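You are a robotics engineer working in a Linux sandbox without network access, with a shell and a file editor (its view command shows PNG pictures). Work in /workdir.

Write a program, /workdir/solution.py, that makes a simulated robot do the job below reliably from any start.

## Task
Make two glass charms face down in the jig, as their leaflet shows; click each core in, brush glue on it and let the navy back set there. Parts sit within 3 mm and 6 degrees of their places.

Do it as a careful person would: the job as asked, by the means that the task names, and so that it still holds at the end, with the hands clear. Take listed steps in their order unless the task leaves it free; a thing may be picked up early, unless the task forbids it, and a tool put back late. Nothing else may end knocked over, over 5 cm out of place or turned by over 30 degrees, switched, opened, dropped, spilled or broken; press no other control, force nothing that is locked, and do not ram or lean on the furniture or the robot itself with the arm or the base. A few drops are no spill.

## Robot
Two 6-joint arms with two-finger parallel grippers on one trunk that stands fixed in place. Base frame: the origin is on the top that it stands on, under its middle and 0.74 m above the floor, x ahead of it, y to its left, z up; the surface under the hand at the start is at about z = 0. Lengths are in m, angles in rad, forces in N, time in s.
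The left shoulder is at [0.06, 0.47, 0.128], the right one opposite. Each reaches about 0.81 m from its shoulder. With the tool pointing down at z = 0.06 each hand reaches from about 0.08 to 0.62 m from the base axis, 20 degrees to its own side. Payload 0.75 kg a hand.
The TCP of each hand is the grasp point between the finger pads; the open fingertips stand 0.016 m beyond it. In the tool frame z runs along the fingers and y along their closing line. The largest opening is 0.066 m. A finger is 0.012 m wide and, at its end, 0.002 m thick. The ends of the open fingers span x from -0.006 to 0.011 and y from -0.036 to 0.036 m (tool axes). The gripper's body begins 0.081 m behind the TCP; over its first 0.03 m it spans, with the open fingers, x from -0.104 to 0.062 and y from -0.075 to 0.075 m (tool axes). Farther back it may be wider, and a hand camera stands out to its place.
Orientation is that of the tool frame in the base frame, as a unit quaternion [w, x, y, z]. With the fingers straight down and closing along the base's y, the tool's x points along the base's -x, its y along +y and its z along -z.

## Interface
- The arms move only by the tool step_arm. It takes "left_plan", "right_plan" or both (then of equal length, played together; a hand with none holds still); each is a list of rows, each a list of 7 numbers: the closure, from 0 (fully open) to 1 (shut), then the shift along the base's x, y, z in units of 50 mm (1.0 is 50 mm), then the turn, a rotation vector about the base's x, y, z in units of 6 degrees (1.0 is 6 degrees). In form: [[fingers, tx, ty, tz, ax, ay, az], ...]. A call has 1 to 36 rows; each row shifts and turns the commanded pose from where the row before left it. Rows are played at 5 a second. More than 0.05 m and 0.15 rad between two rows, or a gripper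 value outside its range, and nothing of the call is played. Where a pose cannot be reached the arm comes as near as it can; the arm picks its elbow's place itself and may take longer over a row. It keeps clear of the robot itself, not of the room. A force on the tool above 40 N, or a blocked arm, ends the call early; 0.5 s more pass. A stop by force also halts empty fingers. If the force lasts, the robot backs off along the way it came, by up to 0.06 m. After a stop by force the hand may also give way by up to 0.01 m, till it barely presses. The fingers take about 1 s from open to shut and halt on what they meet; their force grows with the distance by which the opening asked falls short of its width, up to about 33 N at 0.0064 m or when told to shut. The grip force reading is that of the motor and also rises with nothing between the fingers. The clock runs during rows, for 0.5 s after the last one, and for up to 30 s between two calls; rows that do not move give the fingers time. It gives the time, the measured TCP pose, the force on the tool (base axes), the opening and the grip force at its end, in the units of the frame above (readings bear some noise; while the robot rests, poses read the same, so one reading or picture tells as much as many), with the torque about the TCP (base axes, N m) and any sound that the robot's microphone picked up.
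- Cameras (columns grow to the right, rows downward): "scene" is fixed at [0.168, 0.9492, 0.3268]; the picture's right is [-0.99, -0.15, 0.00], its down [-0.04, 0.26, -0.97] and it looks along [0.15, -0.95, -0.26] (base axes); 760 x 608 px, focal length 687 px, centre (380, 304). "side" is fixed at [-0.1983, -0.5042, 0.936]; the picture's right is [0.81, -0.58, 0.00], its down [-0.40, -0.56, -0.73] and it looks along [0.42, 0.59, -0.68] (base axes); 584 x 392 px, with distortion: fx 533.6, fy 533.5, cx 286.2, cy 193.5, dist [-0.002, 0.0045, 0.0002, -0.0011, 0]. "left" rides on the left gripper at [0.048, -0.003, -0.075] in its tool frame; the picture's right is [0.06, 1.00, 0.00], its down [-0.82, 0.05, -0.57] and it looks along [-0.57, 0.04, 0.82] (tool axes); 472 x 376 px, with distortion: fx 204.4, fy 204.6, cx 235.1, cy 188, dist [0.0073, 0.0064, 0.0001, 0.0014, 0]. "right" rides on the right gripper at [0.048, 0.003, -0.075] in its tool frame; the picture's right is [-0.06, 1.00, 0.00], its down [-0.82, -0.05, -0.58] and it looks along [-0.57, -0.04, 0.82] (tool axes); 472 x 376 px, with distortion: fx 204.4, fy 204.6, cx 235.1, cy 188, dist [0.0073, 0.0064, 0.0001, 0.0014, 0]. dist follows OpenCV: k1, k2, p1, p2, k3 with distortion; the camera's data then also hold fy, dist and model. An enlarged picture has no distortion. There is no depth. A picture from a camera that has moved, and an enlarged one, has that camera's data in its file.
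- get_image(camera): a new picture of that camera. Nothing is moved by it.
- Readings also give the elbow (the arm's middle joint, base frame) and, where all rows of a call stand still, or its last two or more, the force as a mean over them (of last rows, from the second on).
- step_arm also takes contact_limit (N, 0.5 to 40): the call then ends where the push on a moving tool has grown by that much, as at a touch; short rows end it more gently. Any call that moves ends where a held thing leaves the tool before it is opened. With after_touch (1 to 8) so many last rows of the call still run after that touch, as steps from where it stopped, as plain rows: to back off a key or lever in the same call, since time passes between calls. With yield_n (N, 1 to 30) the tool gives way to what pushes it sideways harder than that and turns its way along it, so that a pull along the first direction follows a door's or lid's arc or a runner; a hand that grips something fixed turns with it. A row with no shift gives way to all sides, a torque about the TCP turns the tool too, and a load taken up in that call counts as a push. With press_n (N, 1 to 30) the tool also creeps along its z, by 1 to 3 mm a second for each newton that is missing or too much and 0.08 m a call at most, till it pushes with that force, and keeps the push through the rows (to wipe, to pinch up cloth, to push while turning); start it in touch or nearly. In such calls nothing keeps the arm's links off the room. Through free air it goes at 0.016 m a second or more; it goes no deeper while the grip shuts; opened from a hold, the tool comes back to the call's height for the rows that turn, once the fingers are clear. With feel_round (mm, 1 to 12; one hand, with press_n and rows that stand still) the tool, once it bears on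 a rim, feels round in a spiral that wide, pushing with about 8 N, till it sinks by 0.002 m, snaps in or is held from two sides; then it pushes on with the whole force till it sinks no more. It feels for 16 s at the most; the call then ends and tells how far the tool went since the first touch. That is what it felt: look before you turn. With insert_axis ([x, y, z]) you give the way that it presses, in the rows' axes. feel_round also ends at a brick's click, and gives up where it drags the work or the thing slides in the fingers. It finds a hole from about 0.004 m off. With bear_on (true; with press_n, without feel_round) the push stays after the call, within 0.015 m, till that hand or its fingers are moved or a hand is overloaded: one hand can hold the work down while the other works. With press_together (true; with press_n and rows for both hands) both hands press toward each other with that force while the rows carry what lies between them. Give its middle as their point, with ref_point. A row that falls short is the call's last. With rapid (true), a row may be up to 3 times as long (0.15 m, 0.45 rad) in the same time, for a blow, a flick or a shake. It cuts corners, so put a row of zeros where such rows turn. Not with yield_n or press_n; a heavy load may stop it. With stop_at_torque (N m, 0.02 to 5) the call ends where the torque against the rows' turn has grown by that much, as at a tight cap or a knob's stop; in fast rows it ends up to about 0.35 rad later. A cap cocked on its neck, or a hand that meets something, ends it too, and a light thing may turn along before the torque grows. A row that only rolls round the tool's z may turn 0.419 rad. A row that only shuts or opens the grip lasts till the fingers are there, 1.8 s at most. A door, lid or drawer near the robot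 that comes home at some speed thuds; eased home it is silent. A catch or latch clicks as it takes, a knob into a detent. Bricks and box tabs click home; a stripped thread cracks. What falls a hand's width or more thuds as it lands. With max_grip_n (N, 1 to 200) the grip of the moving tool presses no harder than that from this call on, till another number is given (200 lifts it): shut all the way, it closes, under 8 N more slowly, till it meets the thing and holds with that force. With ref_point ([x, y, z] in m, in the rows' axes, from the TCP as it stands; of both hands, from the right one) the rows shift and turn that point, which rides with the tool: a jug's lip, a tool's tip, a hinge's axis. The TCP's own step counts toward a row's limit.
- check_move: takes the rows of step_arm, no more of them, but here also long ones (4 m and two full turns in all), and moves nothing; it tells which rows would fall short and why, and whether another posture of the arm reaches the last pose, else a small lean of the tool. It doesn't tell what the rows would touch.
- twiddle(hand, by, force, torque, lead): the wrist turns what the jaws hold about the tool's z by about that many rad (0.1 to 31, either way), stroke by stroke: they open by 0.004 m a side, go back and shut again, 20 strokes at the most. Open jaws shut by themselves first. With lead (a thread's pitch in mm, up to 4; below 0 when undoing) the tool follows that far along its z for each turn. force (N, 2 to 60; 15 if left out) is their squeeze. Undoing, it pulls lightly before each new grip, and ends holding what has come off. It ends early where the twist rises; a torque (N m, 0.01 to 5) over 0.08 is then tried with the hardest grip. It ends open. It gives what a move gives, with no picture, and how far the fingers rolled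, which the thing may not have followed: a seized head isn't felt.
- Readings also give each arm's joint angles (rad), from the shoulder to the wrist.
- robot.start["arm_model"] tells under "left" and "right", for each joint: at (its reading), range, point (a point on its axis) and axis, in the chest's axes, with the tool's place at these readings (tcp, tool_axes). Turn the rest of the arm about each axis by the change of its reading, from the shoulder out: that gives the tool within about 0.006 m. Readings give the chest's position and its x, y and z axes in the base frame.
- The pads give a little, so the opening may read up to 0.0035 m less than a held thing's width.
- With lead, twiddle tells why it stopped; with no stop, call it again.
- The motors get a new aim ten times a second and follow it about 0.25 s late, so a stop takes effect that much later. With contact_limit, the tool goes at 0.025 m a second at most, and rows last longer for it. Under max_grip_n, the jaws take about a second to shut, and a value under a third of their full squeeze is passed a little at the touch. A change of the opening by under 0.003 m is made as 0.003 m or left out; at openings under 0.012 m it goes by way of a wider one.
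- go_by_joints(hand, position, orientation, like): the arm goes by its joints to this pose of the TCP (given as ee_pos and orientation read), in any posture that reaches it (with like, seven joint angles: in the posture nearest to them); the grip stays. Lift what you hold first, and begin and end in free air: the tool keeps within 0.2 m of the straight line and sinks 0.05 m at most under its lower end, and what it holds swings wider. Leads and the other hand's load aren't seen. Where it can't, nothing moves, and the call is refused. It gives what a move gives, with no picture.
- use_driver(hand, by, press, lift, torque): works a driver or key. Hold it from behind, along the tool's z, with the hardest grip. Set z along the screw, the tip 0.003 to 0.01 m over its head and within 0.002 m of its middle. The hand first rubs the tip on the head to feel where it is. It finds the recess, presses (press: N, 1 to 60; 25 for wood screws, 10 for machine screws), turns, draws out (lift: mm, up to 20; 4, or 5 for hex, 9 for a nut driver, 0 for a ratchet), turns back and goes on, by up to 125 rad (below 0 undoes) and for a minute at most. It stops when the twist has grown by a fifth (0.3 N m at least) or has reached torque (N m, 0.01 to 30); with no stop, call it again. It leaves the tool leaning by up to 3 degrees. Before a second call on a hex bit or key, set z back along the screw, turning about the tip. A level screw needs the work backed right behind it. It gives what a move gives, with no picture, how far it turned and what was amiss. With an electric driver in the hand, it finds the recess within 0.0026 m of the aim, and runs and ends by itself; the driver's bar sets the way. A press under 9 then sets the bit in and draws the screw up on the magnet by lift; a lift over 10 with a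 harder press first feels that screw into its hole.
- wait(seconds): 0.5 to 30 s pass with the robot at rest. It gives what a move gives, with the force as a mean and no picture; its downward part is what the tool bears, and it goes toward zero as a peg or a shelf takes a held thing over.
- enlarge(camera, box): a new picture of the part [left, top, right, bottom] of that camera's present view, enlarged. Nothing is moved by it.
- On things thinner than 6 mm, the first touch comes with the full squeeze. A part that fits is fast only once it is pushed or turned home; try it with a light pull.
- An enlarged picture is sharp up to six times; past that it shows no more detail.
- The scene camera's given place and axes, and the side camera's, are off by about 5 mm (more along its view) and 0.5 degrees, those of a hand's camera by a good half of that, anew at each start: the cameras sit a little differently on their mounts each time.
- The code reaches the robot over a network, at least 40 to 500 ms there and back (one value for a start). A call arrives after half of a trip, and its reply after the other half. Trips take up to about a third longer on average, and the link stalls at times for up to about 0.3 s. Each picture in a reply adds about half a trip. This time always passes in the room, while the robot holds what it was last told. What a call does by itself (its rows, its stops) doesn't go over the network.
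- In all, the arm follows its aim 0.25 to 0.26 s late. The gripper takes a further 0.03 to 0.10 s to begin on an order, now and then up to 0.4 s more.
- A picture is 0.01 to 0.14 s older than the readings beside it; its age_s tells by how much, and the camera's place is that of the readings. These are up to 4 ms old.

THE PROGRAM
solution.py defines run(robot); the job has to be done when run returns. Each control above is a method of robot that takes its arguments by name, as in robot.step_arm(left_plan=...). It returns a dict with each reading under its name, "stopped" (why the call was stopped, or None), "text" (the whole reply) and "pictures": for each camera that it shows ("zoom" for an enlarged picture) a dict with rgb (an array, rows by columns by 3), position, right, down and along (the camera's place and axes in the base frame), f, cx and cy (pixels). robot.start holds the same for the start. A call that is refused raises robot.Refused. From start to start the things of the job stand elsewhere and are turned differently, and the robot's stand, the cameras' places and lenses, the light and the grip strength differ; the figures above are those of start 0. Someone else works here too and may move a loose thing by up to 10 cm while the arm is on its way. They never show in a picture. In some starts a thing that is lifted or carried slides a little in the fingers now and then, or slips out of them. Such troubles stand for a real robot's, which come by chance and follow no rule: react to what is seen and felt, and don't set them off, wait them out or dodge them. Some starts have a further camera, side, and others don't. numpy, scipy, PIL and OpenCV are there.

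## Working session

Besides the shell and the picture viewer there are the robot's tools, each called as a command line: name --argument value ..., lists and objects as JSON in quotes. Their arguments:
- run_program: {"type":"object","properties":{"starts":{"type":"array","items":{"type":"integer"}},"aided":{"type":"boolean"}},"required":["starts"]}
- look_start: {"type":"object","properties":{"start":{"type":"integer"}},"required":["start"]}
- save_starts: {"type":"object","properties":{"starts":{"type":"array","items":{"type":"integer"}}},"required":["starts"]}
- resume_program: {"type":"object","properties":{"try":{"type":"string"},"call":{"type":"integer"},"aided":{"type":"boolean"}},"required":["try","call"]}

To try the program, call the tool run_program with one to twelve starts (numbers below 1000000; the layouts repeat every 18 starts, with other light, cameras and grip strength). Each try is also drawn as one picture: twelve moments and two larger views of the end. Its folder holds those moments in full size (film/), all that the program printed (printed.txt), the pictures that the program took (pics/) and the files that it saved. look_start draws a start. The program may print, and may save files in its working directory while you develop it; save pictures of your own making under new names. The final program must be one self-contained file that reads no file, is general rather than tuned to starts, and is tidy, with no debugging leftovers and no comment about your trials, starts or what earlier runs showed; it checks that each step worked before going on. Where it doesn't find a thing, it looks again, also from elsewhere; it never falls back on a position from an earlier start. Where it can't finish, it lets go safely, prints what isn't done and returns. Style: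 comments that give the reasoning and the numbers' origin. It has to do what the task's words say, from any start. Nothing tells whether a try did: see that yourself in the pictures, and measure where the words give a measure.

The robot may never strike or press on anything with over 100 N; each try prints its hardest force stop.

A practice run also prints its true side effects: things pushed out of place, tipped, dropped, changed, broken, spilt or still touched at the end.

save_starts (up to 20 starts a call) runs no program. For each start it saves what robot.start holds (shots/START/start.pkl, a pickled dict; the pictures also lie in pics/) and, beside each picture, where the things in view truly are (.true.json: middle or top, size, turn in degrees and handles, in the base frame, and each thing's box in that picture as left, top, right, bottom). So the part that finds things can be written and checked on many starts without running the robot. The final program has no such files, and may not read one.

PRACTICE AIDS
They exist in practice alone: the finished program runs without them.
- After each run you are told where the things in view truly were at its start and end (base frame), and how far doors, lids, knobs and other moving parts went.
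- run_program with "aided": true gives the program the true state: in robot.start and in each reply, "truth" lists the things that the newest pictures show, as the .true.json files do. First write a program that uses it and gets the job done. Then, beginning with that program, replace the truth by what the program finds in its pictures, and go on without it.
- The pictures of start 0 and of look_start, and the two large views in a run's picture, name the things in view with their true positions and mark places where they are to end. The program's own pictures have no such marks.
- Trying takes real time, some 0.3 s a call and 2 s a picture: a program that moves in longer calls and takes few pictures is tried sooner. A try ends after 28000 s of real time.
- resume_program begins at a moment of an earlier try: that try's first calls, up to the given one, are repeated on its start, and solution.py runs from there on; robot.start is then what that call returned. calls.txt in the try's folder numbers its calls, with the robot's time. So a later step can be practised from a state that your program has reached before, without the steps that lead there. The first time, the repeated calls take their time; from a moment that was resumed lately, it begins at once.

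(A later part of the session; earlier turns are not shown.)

View /workdir/view/a.png

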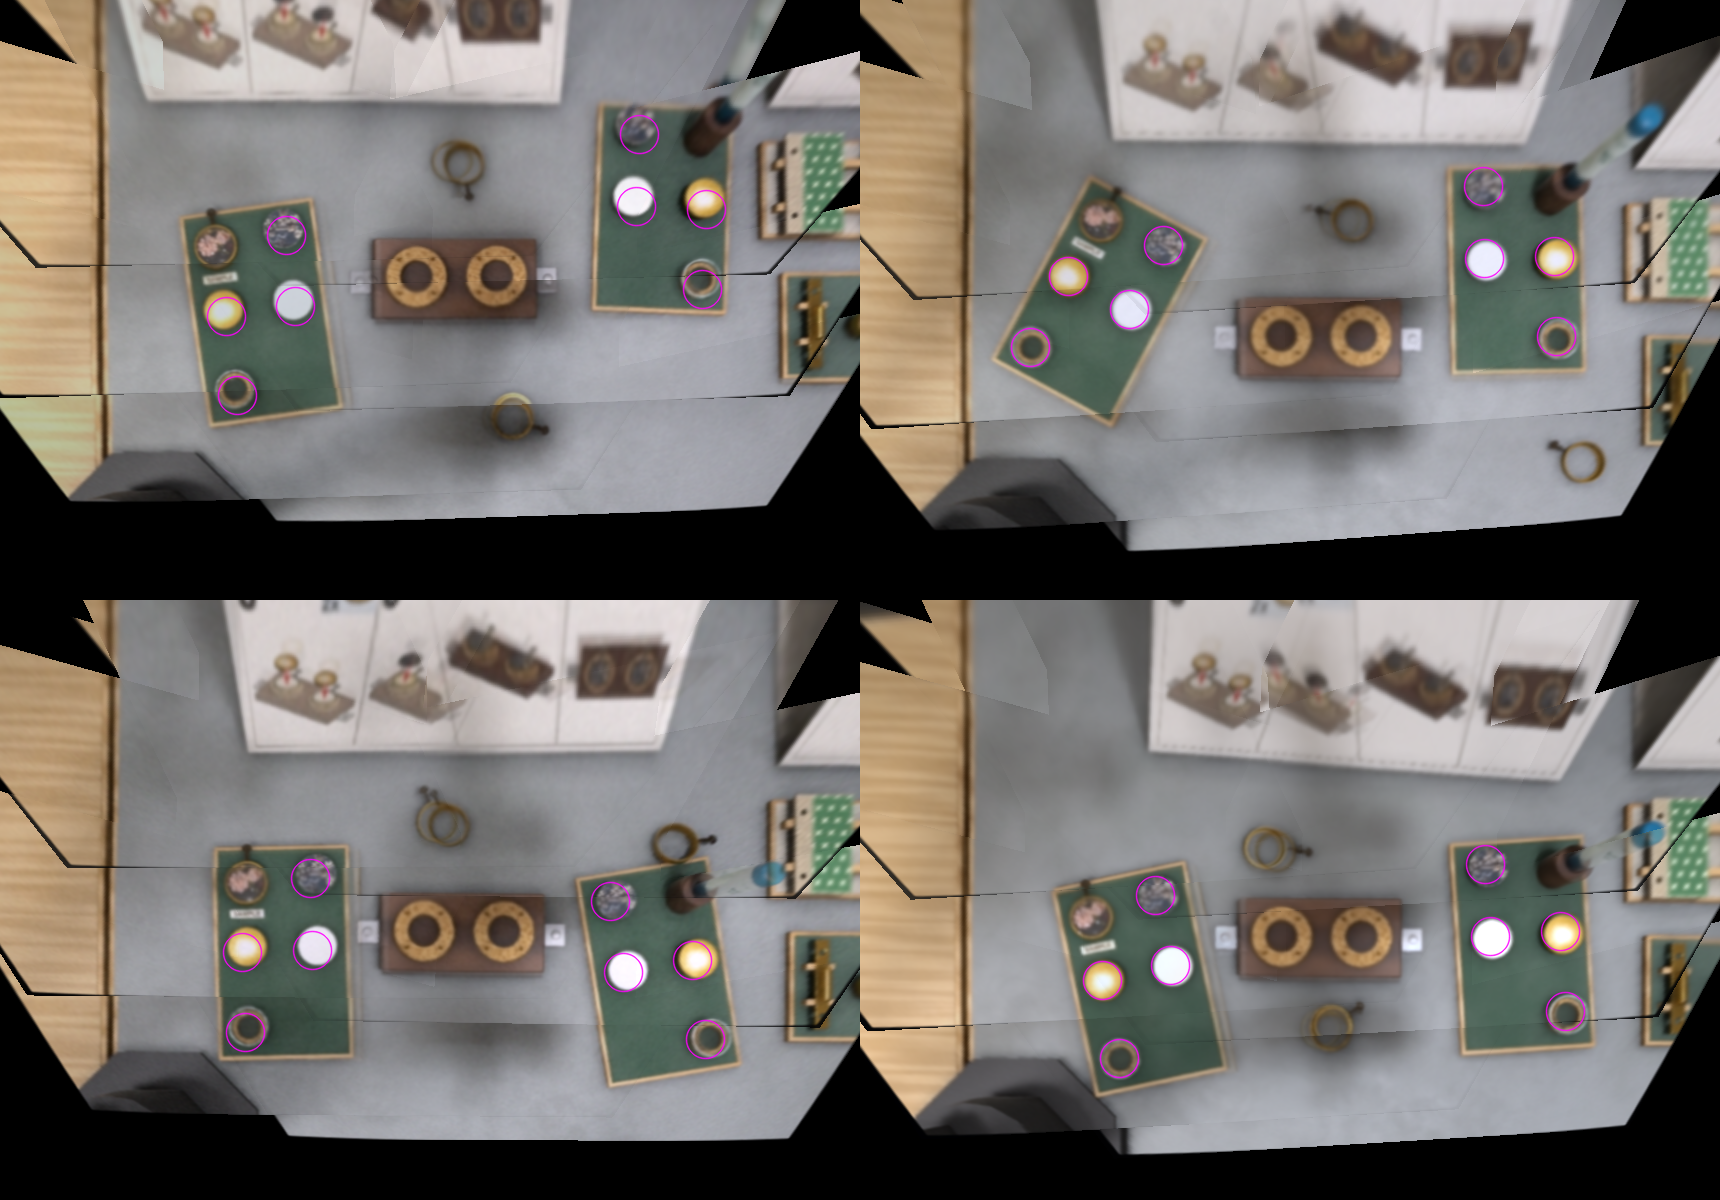

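```bash
cd /workdir && ls -la . src tools exp runs view && cat src/10_core.py
```

```text
.:
total 48
drwxr-xr-x 10 agent agent 4096 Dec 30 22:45 .
drwxr-xr-x 22 root  root  4096 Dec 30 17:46 ..
drwxr-xr-x  2 agent agent 4096 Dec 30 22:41 exp
drwxr-xr-x  2 agent agent 4096 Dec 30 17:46 pics
drwxr-xr-x 25 agent agent 4096 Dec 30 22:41 runs
drwxr-xr-x 20 agent agent 4096 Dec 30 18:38 shots
-rw-r--r--  1 agent agent 5945 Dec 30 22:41 solution.py
drwxr-xr-x  2 agent agent 4096 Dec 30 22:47 src
drwxr-xr-x  3 agent agent 4096 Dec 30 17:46 start0
drwxr-xr-x  2 agent agent 4096 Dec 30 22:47 tools
drwxr-xr-x  2 agent agent 4096 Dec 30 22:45 view

exp:
total 60
drwxr-xr-x  2 agent agent 4096 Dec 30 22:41 .
drwxr-xr-x 10 agent agent 4096 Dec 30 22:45 ..
-rw-r--r--  1 agent agent 2252 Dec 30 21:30 base.py
-rw-r--r--  1 agent agent 1357 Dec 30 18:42 e1.py
-rw-r--r--  1 agent agent 1543 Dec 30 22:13 e10.py
-rw-r--r--  1 agent agent 1044 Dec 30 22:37 e11.py
-rw-r--r--  1 agent agent 1476 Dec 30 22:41 e12.py
-rw-r--r--  1 agent agent  525 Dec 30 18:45 e2.py
-rw-r--r--  1 agent agent 1470 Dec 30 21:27 e3.py
-rw-r--r--  1 agent agent  768 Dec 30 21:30 e4.py
-rw-r--r--  1 agent agent  948 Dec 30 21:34 e5.py
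-rw-r--r--  1 agent agent 1705 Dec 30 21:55 e6.py
-rw-r--r--  1 agent agent 1084 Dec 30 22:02 e7.py
-rw-r--r--  1 agent agent 1981 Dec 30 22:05 e8.py
-rw-r--r--  1 agent agent 1032 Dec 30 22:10 e9.py

runs:
total 100
drwxr-xr-x 25 agent agent 4096 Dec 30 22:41 .
drwxr-xr-x 10 agent agent 4096 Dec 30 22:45 ..
drwxr-xr-x  3 agent agent 4096 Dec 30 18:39 002_start1
drwxr-xr-x  4 agent agent 4096 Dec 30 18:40 003_start4
drwxr-xr-x  4 agent agent 4096 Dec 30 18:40 003_start6
drwxr-xr-x  4 agent agent 4096 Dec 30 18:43 004_start0
drwxr-xr-x  4 agent agent 4096 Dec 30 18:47 005_start0
drwxr-xr-x  4 agent agent 4096 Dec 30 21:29 006_start3
drwxr-xr-x  4 agent agent 4096 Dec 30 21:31 007_start6
drwxr-xr-x  4 agent agent 4096 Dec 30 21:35 008_start0
drwxr-xr-x  4 agent agent 4096 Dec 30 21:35 008_start1
drwxr-xr-x  4 agent agent 4096 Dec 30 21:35 008_start14
drwxr-xr-x  4 agent agent 4096 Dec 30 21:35 008_start6
drwxr-xr-x  4 agent agent 4096 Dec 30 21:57 009_start0
drwxr-xr-x  4 agent agent 4096 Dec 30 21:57 009_start6
drwxr-xr-x  4 agent agent 4096 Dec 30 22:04 010_start0
drwxr-xr-x  4 agent agent 4096 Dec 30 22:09 011_start0
drwxr-xr-x  4 agent agent 4096 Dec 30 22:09 011_start1
drwxr-xr-x  4 agent agent 4096 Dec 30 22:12 012_start0
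drwxr-xr-x  4 agent agent 4096 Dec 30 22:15 013_start1
drwxr-xr-x  4 agent agent 4096 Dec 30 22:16 013_start3
drwxr-xr-x  4 agent agent 4096 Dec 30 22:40 014_start1
drwxr-xr-x  4 agent agent 4096 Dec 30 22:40 014_start3
drwxr-xr-x  4 agent agent 4096 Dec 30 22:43 015_start1
drwxr-xr-x  4 agent agent 4096 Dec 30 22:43 015_start3

src:
total 28
drwxr-xr-x  2 agent agent  4096 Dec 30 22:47 .
drwxr-xr-x 10 agent agent  4096 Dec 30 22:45 ..
-rw-r--r--  1 agent agent 12211 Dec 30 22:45 10_core.py
-rw-r--r--  1 agent agent  2114 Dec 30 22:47 20_shapes.py
-rw-r--r--  1 agent agent  1529 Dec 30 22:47 30_find.py

tools:
total 64
drwxr-xr-x  2 agent agent 4096 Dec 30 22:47 .
drwxr-xr-x 10 agent agent 4096 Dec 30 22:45 ..
-rw-r--r--  1 agent agent 2464 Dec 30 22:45 cal1.py
-rw-r--r--  1 agent agent 2917 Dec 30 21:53 cal2.py
-rw-r--r--  1 agent agent 3992 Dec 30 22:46 dims.py
-rw-r--r--  1 agent agent  588 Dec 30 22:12 jl.py
-rw-r--r--  1 agent agent 2217 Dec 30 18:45 kin.py
-rw-r--r--  1 agent agent 1029 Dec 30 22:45 lib.py
-rw-r--r--  1 agent agent 4000 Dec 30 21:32 meas.py
-rw-r--r--  1 agent agent  617 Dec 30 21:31 mont.py
-rw-r--r--  1 agent agent  860 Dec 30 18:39 over.py
-rw-r--r--  1 agent agent 1151 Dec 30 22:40 rnd.py
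-rw-r--r--  1 agent agent 1553 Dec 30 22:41 rnd2.py
-rw-r--r--  1 agent agent  897 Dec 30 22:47 t1.py
-rw-r--r--  1 agent agent 1400 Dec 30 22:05 tq.py
-rw-r--r--  1 agent agent  685 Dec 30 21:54 truth.py

view:
total 141324
drwxr-xr-x  2 agent agent     4096 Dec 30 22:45 .
drwxr-xr-x 10 agent agent     4096 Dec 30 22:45 ..
-rw-r--r--  1 agent agent  1965661 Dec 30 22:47 a.png
-rw-r--r--  1 agent agent  1978619 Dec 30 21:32 b.png
-rw-r--r--  1 agent agent 11823006 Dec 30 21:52 cal0.pkl
-rw-r--r--  1 agent agent  3075711 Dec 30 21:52 cal0.png
-rw-r--r--  1 agent agent 11823190 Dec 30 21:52 cal1.pkl
-rw-r--r--  1 agent agent  2859323 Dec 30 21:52 cal1.png
-rw-r--r--  1 agent agent 11823081 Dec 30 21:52 cal14.pkl
-rw-r--r--  1 agent agent  2655334 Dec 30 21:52 cal14.png
-rw-r--r--  1 agent agent 11823231 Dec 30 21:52 cal6.pkl
-rw-r--r--  1 agent agent  3123501 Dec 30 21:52 cal6.png
-rw-r--r--  1 agent agent 11823006 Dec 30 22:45 cal_008_start0.pkl
-rw-r--r--  1 agent agent  3075711 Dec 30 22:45 cal_008_start0.png
-rw-r--r--  1 agent agent 11823190 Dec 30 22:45 cal_008_start1.pkl
-rw-r--r--  1 agent agent  2859323 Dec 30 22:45 cal_008_start1.png
-rw-r--r--  1 agent agent 11823081 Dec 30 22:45 cal_008_start14.pkl
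-rw-r--r--  1 agent agent  2655334 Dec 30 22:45 cal_008_start14.png
-rw-r--r--  1 agent agent 11823231 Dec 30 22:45 cal_008_start6.pkl
-rw-r--r--  1 agent agent  3123501 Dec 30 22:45 cal_008_start6.png
-rw-r--r--  1 agent agent  5374042 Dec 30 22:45 cal_009_start0.pkl
-rw-r--r--  1 agent agent  1412335 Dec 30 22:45 cal_009_start0.png
-rw-r--r--  1 agent agent  5374091 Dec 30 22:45 cal_009_start6.pkl
-rw-r--r--  1 agent agent  1381854 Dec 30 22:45 cal_009_start6.png
-rw-r--r--  1 agent agent  4589705 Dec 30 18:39 scenes0.png
-rw-r--r--  1 agent agent  4562316 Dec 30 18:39 scenes1.png
-rw-r--r--  1 agent agent      974 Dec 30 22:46 x0.pkl
import cv2
import numpy as np
from scipy.spatial.transform import Rotation

MM = 0.001
DEG = np.pi / 180
X, Y, Z = np.eye(3)


# ---------------------------------------------------------------- geometry

def unit(v):
    v = np.asarray(v, float)
    return v / np.linalg.norm(v, axis=-1, keepdims=True)


def wrap(angle):
    return (angle + np.pi) % (2 * np.pi) - np.pi


def turn(vector):
    """The rotation matrix of a rotation vector."""
    return cv2.Rodrigues(np.array(vector, float))[0]


def turn_between(first, second):
    """The rotation vector, in base axes, that takes one orientation to another."""
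    return Rotation.from_matrix(second @ first.T).as_rotvec()


class Pose:
    """A frame: the orientation R and the origin p. `a @ b` chains frames or maps points."""

    def __init__(self, R=np.eye(3), p=(0, 0, 0)):
        self.R, self.p = R, np.array(p, float)

    def __matmul__(self, other):
        if isinstance(other, Pose):
            return Pose(self.R @ other.R, self.R @ other.p + self.p)
        return np.asarray(other) @ self.R.T + self.p

    def inverse(self):
        return Pose(self.R.T, -self.R.T @ self.p)

    def shifted(self, by):
        return Pose(self.R, self.p + by)

    def nudged(self, x):
        """Shifted by x[:3] and turned about its own origin by x[3:], both in base axes."""
        return Pose(turn(x[3:]) @ self.R, self.p + x[:3])

    @property
    def yaw(self):
        return np.arctan2(self.R[1, 0], self.R[0, 0])

    @property
    def slant(self):
        return np.arccos(np.clip(self.R[2, 2], -1, 1))


def flat(x, y, z, yaw=0.0):
    return Pose(turn(Z * yaw), (x, y, z))


def pointing(yaw, lean):
    """The tool's orientation: fingers down, leaning by `lean` toward the heading `yaw`.

    The closing line stays level, and the hand camera is on the side opposite to `yaw`.
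    """
    return turn(Z * yaw) @ turn(-Y * lean) @ np.diag([-1.0, 1, -1])


def least_squares(misfit, sigma, softness, start=None, rounds=5):
    """Gauss-Newton with a prior of width `sigma` about zero; returns x and its covariance.

    Misfits beyond `softness` count less and less (Cauchy), as they are mostly wrong matches.
    """
    sigma = np.asarray(sigma, float)
    x = np.zeros(len(sigma)) if start is None else start / sigma
    for _ in range(rounds):
        r = misfit(x * sigma)
        J = np.stack([misfit((x + 1e-3 * e) * sigma) - r for e in np.eye(len(x))], 1) / 1e-3
        step = np.zeros(len(x))
        for _ in range(3):
            w = 1 / (1 + ((r + J @ step) / softness) ** 2) / softness ** 2
            H = J.T @ (w[:, None] * J) + np.eye(len(x))
            step = -np.linalg.solve(H, J.T @ (w * r) + x)
        x = x + step
    return x * sigma, np.linalg.inv(H) * np.outer(sigma, sigma)


class Chain:
    """The six joints of an arm, from robot.start["arm_model"]."""

    def __init__(self, start, hand):
        model, chest = start["arm_model"][hand], np.array(start["chest position"])
        ranges = np.array(model["range"])
        self.used = ranges[:, 1] > ranges[:, 0]
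        self.low, self.high = ranges[self.used].T
        self.at = np.array(model["at"])[self.used]
        self.points = np.array(model["point"])[self.used] + chest
        self.axes = unit(np.array(model["axis"])[self.used])
        self.tool = Pose(Rotation.from_matrix(np.array(model["tool_axes"]).T).as_matrix(),
                         model["tcp"] + chest)

    def links(self, q):
        """The tool's pose, and each joint's axis and point, at the angles q."""
        frame, axes, points = Pose(), [], []
        for axis, point, angle in zip(self.axes, self.points, q - self.at):
            axes.append(frame.R @ axis)
            points.append(frame @ point)
            R = turn(axis * angle)
            frame = frame @ Pose(R, point - R @ point)
        return frame @ self.tool, np.array(axes), np.array(points)

    def forward(self, q):
        return self.links(q)[0]

    def inverse(self, goal, q):
        """The angles near q that put the tool at `goal`, or None if there are none."""
        q = np.array(q, float)
        for _ in range(40):
            tool, axes, points = self.links(q)
            error = np.r_[goal.p - tool.p, turn_between(tool.R, goal.R)]
            if np.abs(error).max() < 1e-6:
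                return q
            J = np.vstack([np.cross(axes, tool.p - points).T, axes.T])
            step = np.linalg.solve(J.T @ J + 1e-6 * np.eye(6), J.T @ error)
            q += step / max(1, np.abs(step).max() / 0.3)
        return None


class Model:
    """Where the hand and its camera truly are when the motors read certain angles.

    The readings are wrong mainly by a constant angle at each joint, and the camera sits a
    little off its mount. `errors` holds the camera's shift and turn (6), then the angles of
    joints 2 to 6. An error of joint 1 would turn everything alike, so it doesn't matter.
    """
    # The robot's description gives about 3 mm and 0.3 degrees for the camera, and up to
    # 6 degrees for the hand, nearly all of it in the three wrist joints.
    SPREAD = np.r_[[3 * MM] * 3, [0.4 * DEG] * 3, [0.25 * DEG] * 2, [3 * DEG] * 3]

    def __init__(self, start):
        self.chain = Chain(start, "left")
        self.given_mount = self.chain.tool.inverse() @ given_pose(start["pictures"]["left"])
        self.errors = np.zeros(11)

    def offsets(self, errors=None):
        return np.r_[0, (self.errors if errors is None else errors)[6:11]]

    def hand(self, q, errors=None):
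        return self.chain.forward(q + self.offsets(errors))

    def mount(self, errors=None):
        return self.given_mount.nudged((self.errors if errors is None else errors)[:6])

    def camera(self, q, errors=None):
        return self.hand(q, errors) @ self.mount(errors)


def given_pose(picture):
    axes = np.array([picture["right"], picture["down"], picture["along"]]).T
    return Pose(Rotation.from_matrix(axes).as_matrix(), picture["position"])


# ---------------------------------------------------------------- pictures

class View:
    """One picture of the hand camera, with the joint angles and the opening it was taken at."""

    def __init__(self, picture, model, q, gap):
        self.model, self.gap, self.f = model, gap, picture["f"]
        # The given centre counts from the picture's corner, arrays from the first pixel's middle.
        self.centre = np.array([picture["cx"], picture["cy"]]) - 0.5
        rgb = np.asarray(picture["rgb"])
        if "dist" in picture:
            lens = np.array([[self.f, 0, self.centre[0]], [0, self.f, self.centre[1]], [0, 0, 1]])
            given = lens.copy()
            given[1, 1] = picture["fy"]
            rgb = cv2.undistort(rgb, given, np.array(picture["dist"], float), None, lens)
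        self.rgb = cv2.GaussianBlur(rgb.astype(np.float32), (0, 0), 0.9)
        self.size = np.array(rgb.shape[1::-1])
        self.q = model.chain.inverse(given_pose(picture) @ model.given_mount.inverse(), q)

    @property
    def camera(self):
        return self.model.camera(self.q)

    @property
    def hand(self):
        return self.model.hand(self.q)

    def pixels(self, camera, points):
        local = (points - camera.p) @ camera.R
        return self.centre + self.f * local[..., :2] / np.maximum(local[..., 2:], 5 * MM)

    def sample(self, uv):
        uv = uv.astype(np.float32)
        return cv2.remap(self.rgb, uv[..., 0], uv[..., 1], cv2.INTER_CUBIC,
                         borderMode=cv2.BORDER_REPLICATE).clip(0, 255)

    def inside(self, uv, margin=3):
        return ((uv > margin) & (uv < self.size - 1 - margin)).all(-1)

    def free(self, uv, margin=1.5 * MM):
        """Which of these pixels lie in the picture and are not behind a finger."""
        free = self.inside(uv)
        for side in (-1, 1):
            corners = self.pixels(self.model.mount(), finger_corners(side, self.gap))
            # The finger fills the angle that its three outline edges enclose.
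            middle, hidden = (corners[0] + corners[3]) / 2, True
            for a, b in zip(corners[:-1], corners[1:]):
                across = unit([b[1] - a[1], a[0] - b[0]])
                across *= np.sign((middle - a) @ across)
                hidden = hidden & ((uv - a) @ across > -margin * self.f / 0.1)
            free &= ~hidden
        return free


class Outline:
    """Points on the edges of a thing, in its own frame.

    Each has the edge's direction, a direction across it, and the change of log colour
    expected when crossing that way. Log ratios don't depend on exposure or colour cast.
    """

    def __init__(self, points, along, across, change):
        self.columns = [np.broadcast_to(np.array(c, float), np.shape(points))
                        for c in (points, along, across, change)]
        self.points, self.along, self.across, self.change = self.columns

    def __add__(self, other):
        return Outline(*map(np.concatenate, zip(self.columns, other.columns)))

    def __getitem__(self, chosen):
        return Outline(*(column[chosen] for column in self.columns))

    def __len__(self):
        return len(self.points)

    def placed(self, pose):
        return Outline(pose @ self.points, self.along @ pose.R.T, self.across @ pose.R.T, self.change)

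    def facing(self, eye):
        """How much the wall under each point faces the eye, from -1 to 1."""
        return (unit(eye - self.points) * self.across).sum(1)


def spokes(count):
    angles = np.arange(count) * 2 * np.pi / count
    return np.stack([np.cos(angles), np.sin(angles), 0 * angles], 1)


def circle(radius, z, change, count=72):
    out = spokes(count)
    return Outline(radius * out + z * Z, np.cross(Z, out), out, change)


def segment(a, b, across, change, count):
    share = np.linspace(0.1, 0.9, count)[:, None]
    return Outline(a + share * (b - a), unit(b - a), across, change)


class Matches:
    """For each point of an outline, the edge that a picture shows within `reach` pixels."""

    def __init__(self, view, camera, outline, reach, masked=True, least=0.05):
        uv = view.pixels(camera, outline.points)
        seen = view.free(uv) if masked else view.inside(uv)
        outline, uv = outline[seen], uv[seen]
        self.view, self.sought = view, len(uv)
        if not len(uv):
            self.points, self.uv, self.normals, self.strength = outline.points, uv, uv, np.zeros(0)
            return
        along = unit(view.pixels(camera, outline.points + 1e-4 * outline.along) - uv)
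        normals = along[:, ::-1] * [1, -1]
        across = view.pixels(camera, outline.points + 1e-4 * outline.across) - uv
        normals *= np.where((normals * across).sum(1) < 0, -1, 1)[:, None]
        steps = np.arange(-reach - 1.5, reach + 1.6, 0.5)
        line = uv[:, None] + steps[:, None] * normals[:, None]
        # Averaging along the edge takes out the grain.
        colours = sum(view.sample(line + k * along[:, None]) for k in (-1.5, 0, 1.5)) / 3
        slope = colours[:, 4:] - colours[:, :-4]
        level = colours.mean(1, keepdims=True) + 10
        score = (slope / level * unit(outline.change)[:, None]).sum(2)
        steps = steps[2:-2]
        peak = (score[:, 1:-1] >= score[:, :-2]) & (score[:, 1:-1] >= score[:, 2:])
        weighed = score[:, 1:-1] * peak * np.exp(-0.5 * (steps[1:-1] / reach) ** 2)
        k, rows = weighed.argmax(1) + 1, np.arange(len(uv))
        before, best, after = (score[rows, k + i] for i in (-1, 0, 1))
        shift = steps[k] + 0.25 * (before - after) / np.minimum(before - 2 * best + after, -1e-9)
        found = weighed.max(1) > least
        self.points, self.normals, self.strength = outline.points[found], normals[found], best[found]
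        self.uv = (uv + shift[:, None] * normals)[found]

    def misfit(self, camera):
        """In pixels across the edges, for the camera's pose in the outline's frame."""
        return ((self.view.pixels(camera, self.points) - self.uv) * self.normals).sum(1)

    def support(self, camera, within=1.0):
        """The share of the points sought that have an edge where the outline puts it."""
        return (np.abs(self.misfit(camera)) < within).sum() / max(self.sought, 1)
```

```bash
cd /workdir && cat src/20_shapes.py src/30_find.py tools/lib.py tools/truth.py tools/t1.py tools/cal1.py
```

```text
# ---------------------------------------------------------------- shapes
# Lengths are measured from pictures of the things, in mm.

LIGHTER = np.ones(3)

# A finger's inner face in the tool frame, y counted outward from half the opening: a point
# 25 mm up its back, the two corners of its tip, and a point 25 mm up its front.
FINGER = np.array([[13.4, 13.0, -10.1], [8.6, -0.1, 14.9], [-1.35, -0.1, 15.05], [-10.25, 2.3, -9.95]]) * MM
FINGER_END = 1.8 * MM    # thickness of the tip
FINGER_TIP = 16 * MM     # how far beyond the TCP the pads end (from the robot's description)

NEST_Y = 40 * MM         # the nests' middles along the jig
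NEST_TOP = 20 * MM


def finger_corners(side, gap):
    return (FINGER + Y * gap / 2) * [1, side, 1]


def finger_outline(gap):
    edges = []
    for side in (-1, 1):
        back, near, far, front = finger_corners(side, gap)
        edges += [segment(near + side * FINGER_END * Y, back, X, LIGHTER, 16),
                  segment(near, far, -side * Y, LIGHTER, 12),
                  segment(far, front, -side * Y, LIGHTER, 16)]
    return sum(edges[1:], edges[0])


def jig_outline(eye, empty=True):
    """The jig's edges that turn away from the eye: there no wall or shadow lies beside them."""
    edges = []
    for side in (-1, 1):
        nest = Pose(p=side * NEST_Y * Y)
        rim = circle(29.8 * MM, 19.5 * MM, -LIGHTER, 90).placed(nest)
        edges.append(rim[rim.facing(eye) < -0.05])
        if empty:
            hole = circle(16.35 * MM, 20.4 * MM, LIGHTER, 60).placed(nest)
            edges.append(hole[hole.facing(eye) > 0.05])
    corners = np.array([[1, 1, 1], [-1, 1, 1], [-1, -1, 1], [1, -1, 1]]) * [39.9, 79.9, 11.0] * MM
    for a, b in zip(corners, np.roll(corners, -1, 0)):
        edge = segment(a, b, np.cross(unit(b - a), Z), [-0.1, 0.5, 0.8], 24)   # brown to grey
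        passing = edge.points + (eye - edge.points) * (NEST_TOP - a[2]) / (eye[2] - a[2])
        clear = np.hypot(passing[:, 0], np.abs(passing[:, 1]) - NEST_Y) > 32 * MM
        edges.append(edge[clear & (edge.facing(eye) < -0.03)])
    return sum(edges[1:], edges[0])


# ---------------------------------------------------------------- finding things

def tones(rgb):
    """Log brightness, redness and yellowness: light and colour cast only add to these."""
    r, g, b = np.moveaxis(np.log(np.asarray(rgb, np.float32) + 8), -1, 0)
    return np.stack([(r + g + b) / 3, r - g, g - b], -1)


class Map:
    """What the views show of the level plane at height z, seen from straight above."""

    def __init__(self, views, z, low, high, step):
        self.low, self.step = np.array(low[:2], float), step
        xs, ys = (np.arange(a, b, step) for a, b in zip(low[:2], high[:2]))
        self.points = np.stack(np.meshgrid(xs, ys, [z], indexing="ij"), -1)[:, :, 0]
        total, weights = 0, 0
        for view in views:
            camera = view.camera
            uv, ray = view.pixels(camera, self.points), camera.p - self.points
            free = view.free(uv) & (ray @ camera.R[:, 2] < 0)
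            if not free.any():
                continue
            seen = tones(view.sample(uv))
            # Near and steep views show the plane best.
            weight = free * (ray[..., 2] ** 3 / (ray ** 2).sum(-1) ** 2) ** 4
            seen[..., 0] -= np.median(seen[free][:, 0])   # each picture has its own exposure
            total, weights = total + seen * weight[..., None], weights + weight
        weights = weights + np.zeros(self.points.shape[:2])
        self.seen = weights > 0
        self.tones = (total / np.maximum(weights, 1e-30)[..., None] + np.zeros(3)).astype(np.float32)
import glob,pickle,sys,os
sys.path.insert(0,'/workdir/tools')
from mont import mont
for _f in sorted(glob.glob('/workdir/src/[1-8]*.py')): exec(compile(open(_f).read(),_f,'exec'))
np.set_printoptions(linewidth=200,suppress=True,precision=2)
def load(run): return pickle.load(open(run+'/log.pkl','rb'))
def views_of(log,model):
    out=[]; last=log[0][2]
    for i,(n,k,r) in enumerate(log[1:],1):
        if 'left_ee_pos' in r: last=r
        if k.get('camera')=='left':
            v=View(list(r['pictures'].values())[0],model,np.array(last['left_joint angles'])[model.chain.used],last['left_finger_gap']); v.i=i; v.kind=n; v.raw=list(r['pictures'].values())[0]['rgb']; out.append(v)
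    return out
def paint(v,items,k=1):
    im=cv2.resize(v.rgb.astype(np.uint8)[:,:,::-1],None,fx=k,fy=k,interpolation=cv2.INTER_CUBIC)
    for uv,col in items:
        for u in (np.reshape(uv,(-1,2))+.5)*k-.5:
            if np.abs(u).max()<5000: cv2.circle(im,tuple((u*16).round().astype(int).tolist()),14,col,-1,cv2.LINE_AA,4)
    return im
import json,glob
def things(s):
    T={}
    for f in glob.glob(f'/workdir/shots/{s%18}/pics/*.true.json'):
        for t in json.load(open(f))['things']: T[(t['name'],tuple(t['centre']))]=t
    return list(T.values())
if __name__=='__main__':
    for s in range(18):
        T=things(s); f=lambda n:' '.join('(%d,%d,%d%s)'%(t['centre'][0]*1e3,t['centre'][1]*1e3,t['yaw'],' z%d'%(t['centre'][2]*1e3) if n=='brass bezel' and t['centre'][2]>.0045 else '') for t in sorted(T,key=lambda t:-t['centre'][1]) if t['name']==n)
        print(s,'bez',f('brass bezel'),'| cab',f('glass cabochon'),'| back',f('navy card back'))
    print(sorted({t['name'] for s in range(18) for t in things(s)}))
from lib import *
from truth import things
runs=['008_start0','008_start1','008_start6','008_start14']; X0=pickle.load(open('view/x0.pkl','rb')); ims=[]
def rgb_of(m,wb=True):
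    t=m.tones.copy()
    if wb: t[...,1:]-=np.median(t[m.seen][:,1:],0)
    L,a,b=np.moveaxis(t,-1,0); g=L-(a-b)/3; return (np.exp(np.stack([g-b,g,g+a],-1))*150-8).clip(0,255).astype(np.uint8)*m.seen[...,None]
if __name__=='__main__':
  for run,x in zip(runs,X0):
    log=load('runs/'+run); M=Model(log[0][2]); M.errors=x[:11]; V=[v for v in views_of(log,M) if v.kind=='get_image']
    m=Map(V,.019,(0.02,-.24),(.62,.62),.001); im=np.ascontiguousarray(rgb_of(m))
    for t in things(int(run.split('start')[1])):
        if t['size'][0]==.038: c=(np.array(t['centre'][:2])-m.low)/m.step; cv2.circle(im,(int(c[1]*16),int(c[0]*16)),19*16,(255,0,255),1,cv2.LINE_AA,4)
    ims.append(im[::-1,::-1])
  mont(ims,2,'view/a.png')
import sys; sys.path.insert(0,'tools')
from meas import *; from kin import Kin; from mont import mont
from scipy.optimize import minimize
def jig(D,eye):
    parts=[]
    for y in(-.04,.04):
        X,T,u=circle([0,y,.020-D['ch']*.5],D['R']-D['ch']*.3,90); parts.append((X,T,facing(X,u,eye)<-0.05))
        X,T,u=circle([0,y,.020],D['r'],60); parts.append((X,T,facing(X,u,eye)>0.05))
    a,b=D['a'],D['b']
    c=np.array([[a,b],[-a,b],[-a,-b],[a,-b]])
    for i in range(4):
        p,q=c[i],c[(i+1)%4]; n=np.r_[(p+q)/np.linalg.norm(p+q),0]; p,q=p+(q-p)*.05,q+(p-q)*.05
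        X,T=line([*p,D['h']],[*q,D['h']],30); f=facing(X,n,eye)
        # hidden by nests?
        s=(.02-X[:,2])/(eye[2]-X[:,2]); Y=X+s[:,None]*(eye-X); hid=np.hypot(Y[:,0],np.abs(Y[:,1])-.04)<.032
        parts.append((X,T,(f<-.03)&~hid))
    return cat(parts)
D=dict(R=.030,ch=.001,r=.0165,a=.040,b=.080,h=.0115)
def cork(im):
    f=cv2.GaussianBlur(im.astype(np.float32),(0,0),1.5)+5
    w=np.median(f.reshape(-1,3),0); f=f/w
    return np.clip((f[...,1]-f[...,2])/.35,-.2,1)
def region():
    P=[];W=[]
    for y in(-.04,.04):
        for r,z,w in((.020,.02,1),(.026,.02,1),(.010,.016,-1),(.035,.014,-1)):
            P.append(circle([0,y,z],r,24)[0]); W+=[w]*24
    return np.concatenate(P),np.array(W)
def init(p,R,t):
    C=cork(img(p)); P,W=region(); x=np.zeros(6)
    def pose(x): 
        dR=Rot.from_rotvec(x[:3]*.02).as_matrix(); return dR@R,dR@t+x[3:]*.003
    def score(x,Cs):
        uv=project(p,*pose(x),P).astype(np.float32); return -(cv2.remap(Cs,uv[:,:1],uv[:,1:],cv2.INTER_LINEAR)[:,0]*W).mean()+1e-4*(x@x)
    Cs=cv2.GaussianBlur(C,(0,0),4)
    x=min([np.array([0,0,a,i,j,0.]) for i in range(-12,13) for j in range(-12,13) for a in(-6,0,6)],key=lambda x:score(x,Cs))
    x=minimize(score,x,args=(Cs,),method='Powell',options=dict(xtol=.02,ftol=1e-4)).x
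    return pose(x),score(x,Cs)
for s,(jx,jy) in zip(sys.argv[1:],[(.31,.17)]*9):
    log=load('runs/'+s); K=Kin(log[0][2]); out=[]; ims=[]
    for i,n,p in pics(log):
        if n!='zoom' or log[i][1]['box'][0]!=118: continue
        r=log[i-1][2]; R=camR(p); t=np.array(p['position'])-[jx,jy,0]
        (R,t),sc=init(p,R,t); v=[p,R,t]
        import io,contextlib
        with contextlib.redirect_stdout(io.StringIO()): fit([v],jig,D,[],ws=(6,4,3,2,2))
        out.append((i,K.meas(r),r,p,v[1],v[2])); ims.append(draw(v,jig,D))
    pickle.dump(out,open(f'view/cal_{s}.pkl','wb')); mont(ims,6,f'view/cal_{s}.png',330)
```

```bash
cd /workdir && cat exp/base.py && cat exp/e12.py && cat tools/kin.py && cat tools/mont.py
```

```text
import numpy as np, pickle, cv2
from scipy.spatial.transform import Rotation as Rot
def q2R(q): return Rot.from_quat([q[1],q[2],q[3],q[0]]).as_matrix()
def R2q(R):
    q=Rot.from_matrix(R).as_quat(); return [q[3],q[0],q[1],q[2]]
R0=np.diag([-1.,1,-1])
def ori(yaw,tilt,flip=False):
    R=Rot.from_euler('ZY',[yaw,-tilt],degrees=True).as_matrix()@R0
    return R@np.diag([-1.,-1,1]) if flip else R
class Log:
    def __init__(s,robot):
        s.r=robot; s.log=[('start',{},robot.start)]
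        s.last=robot.start
        s.cp={h:np.array(robot.start[h+'_ee_pos']) for h in('left','right')}
        s.cR={h:q2R(robot.start[h+'_orientation']) for h in('left','right')}
        s.f={'left':0.,'right':0.}
    def call(s,name,**k):
        r=getattr(s.r,name)(**k); s.log.append((name,k,r))
        if 'left_ee_pos' in r: s.last=r
        return r
    def save(s): pickle.dump(s.log,open('log.pkl','wb'))
    def move(s,p,R=None,f=None,hand='left',step=0.03,rstep=0.1,hold=0,show=True,**k):
        p=np.array(p,float); R=s.cR[hand] if R is None else R
        if f is not None: s.f[hand]=f
        d=p-s.cp[hand]; w=Rot.from_matrix(R@s.cR[hand].T).as_rotvec()
        n=int(max(1,np.ceil(np.linalg.norm(d)/step),np.ceil(np.linalg.norm(w)/rstep)))
        row=[s.f[hand]]+list(map(float,d/n/0.05))+list(map(float,w/n/np.radians(6)))
        rows=[row]*n+[[s.f[hand]]+[0]*6]*hold
        while rows:
            r=s.call('step_arm',**{hand+'_plan':rows[:36]},**k); rows=rows[36:]
        s.cp[hand]=p; s.cR[hand]=R
        e=np.array(r[hand+'_ee_pos'])-p
        er=np.degrees(Rot.from_matrix(q2R(r[hand+'_orientation'])@R.T).as_rotvec())
        if show: print(len(s.log)-1,'t',r['time'],'cmd',p.round(4),'err mm',(e*1e3).round(1),'deg',er.round(2),'F',r[hand+'_contact_force'],'gap',r[hand+'_finger_gap'],r[hand+'_gripper_force'],r['stopped'],list(r['pictures']))
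        return r
def proj(p,P):
    d=np.array(P)-p['position']; z=d@p['along']
    return np.array([p['cx']+p['f']*(d@p['right'])/z,p['cy']+p['f']*(d@p['down'])/z])
def zoom_at(L,cam,pic,P,k):
    H,W=pic['rgb'].shape[:2]; u,v=proj(pic,P); w,h=W/k,H/k
    u=np.clip(u-w/2,0,W-w); v=np.clip(v-h/2,0,H-h)
    return L.call('enlarge',camera=cam,box=[float(u),float(v),float(u+w),float(v+h)])
def run(robot):
    L=Log(robot); K=Kin(robot.start)
    def pos(): return np.array(L.last['left_ee_pos'])
    def path(pts):
        rows=[]; c=L.cp['left'].round(4)
        for p,n in pts:
            a=c
            for i in range(n):
                g=(a+(p-a)*(i+1)/n).round(4); rows.append([0.]+list(map(float,(g-c)/.05))+[0.,0.,0.]); c=g
        L.cp['left']=c; L.call('step_arm',left_plan=rows)
    def trim(T,R,d,n):
        rad=np.r_[T[:2]-[.06,.47],0]; rad/=np.linalg.norm(rad); lat=np.cross([0,0,1],rad)
        off=np.array([0,0,.02])+lat*.007; u=off/np.linalg.norm(off)
        C=T-[0,0,.004]; out=[]
        for it in range(7):
            path([(C+off,2),(C+u*d,3),(C,n)])
            e=pos()-T; out.append([e@rad*1e3,e@lat*1e3,e[2]*1e3])
        out=np.array(out); print(d,n,'mean',out.mean(0).round(1),'sd',out.std(0,ddof=1).round(2))
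    try:
        for p,y,t in [([.31,.20,.06],-45,0)]:
            L.move(np.array(p)+[0,0,.06],ori(y,t),show=False)
            for d,n in((.003,6),(.003,12),(.002,20)): trim(np.array(p),ori(y,t),d,n)
        L.move([.31,.2,.15],ori(0,0),show=False)
        for ax in(1,2):
            for m in(.3,.8,1.2,2.8,3.2):
                row=[0.]*7; row[4+ax]=m*1e-3/np.radians(6); R1=q2R(L.last['left_orientation'])
                L.call('step_arm',left_plan=[row]*20)
                print(ax,m,'asked',m*20,'got',(Rot.from_matrix(q2R(L.last['left_orientation'])@R1.T).as_rotvec()*1e3).round(0))
    finally:
        L.save()
import numpy as np
from scipy.spatial.transform import Rotation as Rot
def q2R(q): return Rot.from_quat([q[1],q[2],q[3],q[0]]).as_matrix()
IDX=[0,1,3,4,5,6]
def rodr(a,t):
    K=np.array([[0,-a[2],a[1]],[a[2],0,-a[0]],[-a[1],a[0],0]])
    return np.eye(3)+np.sin(t)*K+(1-np.cos(t))*K@K
class Kin:
    def __init__(s,start,hand='left'):
        m=start['arm_model'][hand]
        s.at=np.array(m['at'])[IDX]; s.pt=np.array(m['point'])[IDX]+[0,0,0.128]
        ax=np.array(m['axis'])[IDX]; s.ax=ax/np.linalg.norm(ax,axis=1)[:,None]
        s.tcp=np.array(m['tcp'])+[0,0,0.128]; s.R=Rot.from_matrix(np.array(m['tool_axes']).T).as_matrix()
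    def fk(s,q,jac=False):
        R=np.eye(3); t=np.zeros(3); A=[];P=[]
        for i in range(6):
            A.append(R@s.ax[i]); P.append(R@s.pt[i]+t)
            Ri=rodr(s.ax[i],q[i]-s.at[i])
            t=t+R@(s.pt[i]-Ri@s.pt[i]); R=R@Ri
        p=R@s.tcp+t; Rt=R@s.R
        if not jac: return p,Rt
        A=np.array(A);P=np.array(P)
        return p,Rt,np.vstack([np.cross(A,p-P).T,A.T])
    def ik(s,p,R,q):
        q=np.array(q,float)
        for _ in range(30):
            p1,R1,J=s.fk(q,True)
            e=np.r_[p-p1,Rot.from_matrix(R@R1.T).as_rotvec()]
            if np.abs(e).max()<1e-7: break
            d=np.linalg.solve(J.T@J+1e-6*np.eye(6),J.T@e); q+=d/max(1,np.abs(d).max()/0.3)
        return q
    def meas(s,r,hand='left'):
        q0=np.array(r[hand+'_joint angles'])[IDX]; q=q0.copy()
        p=np.array(r[hand+'_ee_pos']); R=q2R(r[hand+'_orientation'])
        for _ in range(2):
            p1,R1,J=s.fk(q,True)
            W=np.r_[[1/1e-4]*3,[1/6e-4]*3]
            e=np.r_[W*np.r_[p-p1,Rot.from_matrix(R@R1.T).as_rotvec()],(q0-q)/6e-4]
            q+=np.linalg.lstsq(np.vstack([W[:,None]*J,np.eye(6)/6e-4]),e,rcond=None)[0]
        return q
def commands(log,hand='left'):
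    st=log[0][2]; p=np.array(st[hand+'_ee_pos']); R=q2R(st[hand+'_orientation']); out=[]
    for name,k,r in log[1:]:
        if name in('step_arm','wait'):
            for row in k.get(hand+'_plan',[]):
                p=p+np.array(row[1:4])*0.05; R=Rot.from_rotvec(np.array(row[4:7])*np.radians(6)).as_matrix()@R
            out.append((p.copy(),R.copy(),r))
    return out
import sys,cv2,numpy as np
def mont(ims,cols,out,w=None):
    ims=[cv2.imread(i) if isinstance(i,str) else i for i in ims]
    if w: ims=[cv2.resize(i,(w,int(i.shape[0]*w/i.shape[1])),interpolation=cv2.INTER_AREA if w<i.shape[1] else cv2.INTER_CUBIC) for i in ims]
    H=max(i.shape[0] for i in ims); W=max(i.shape[1] for i in ims)
    M=np.zeros((H*((len(ims)+cols-1)//cols),W*cols,3),np.uint8)
    for k,i in enumerate(ims): M[k//cols*H:k//cols*H+i.shape[0],k%cols*W:k%cols*W+i.shape[1]]=i
    cv2.imwrite(out,M)
if __name__=='__main__':
    mont(sys.argv[4:],int(sys.argv[2]),sys.argv[1],int(sys.argv[3]) or None)
```

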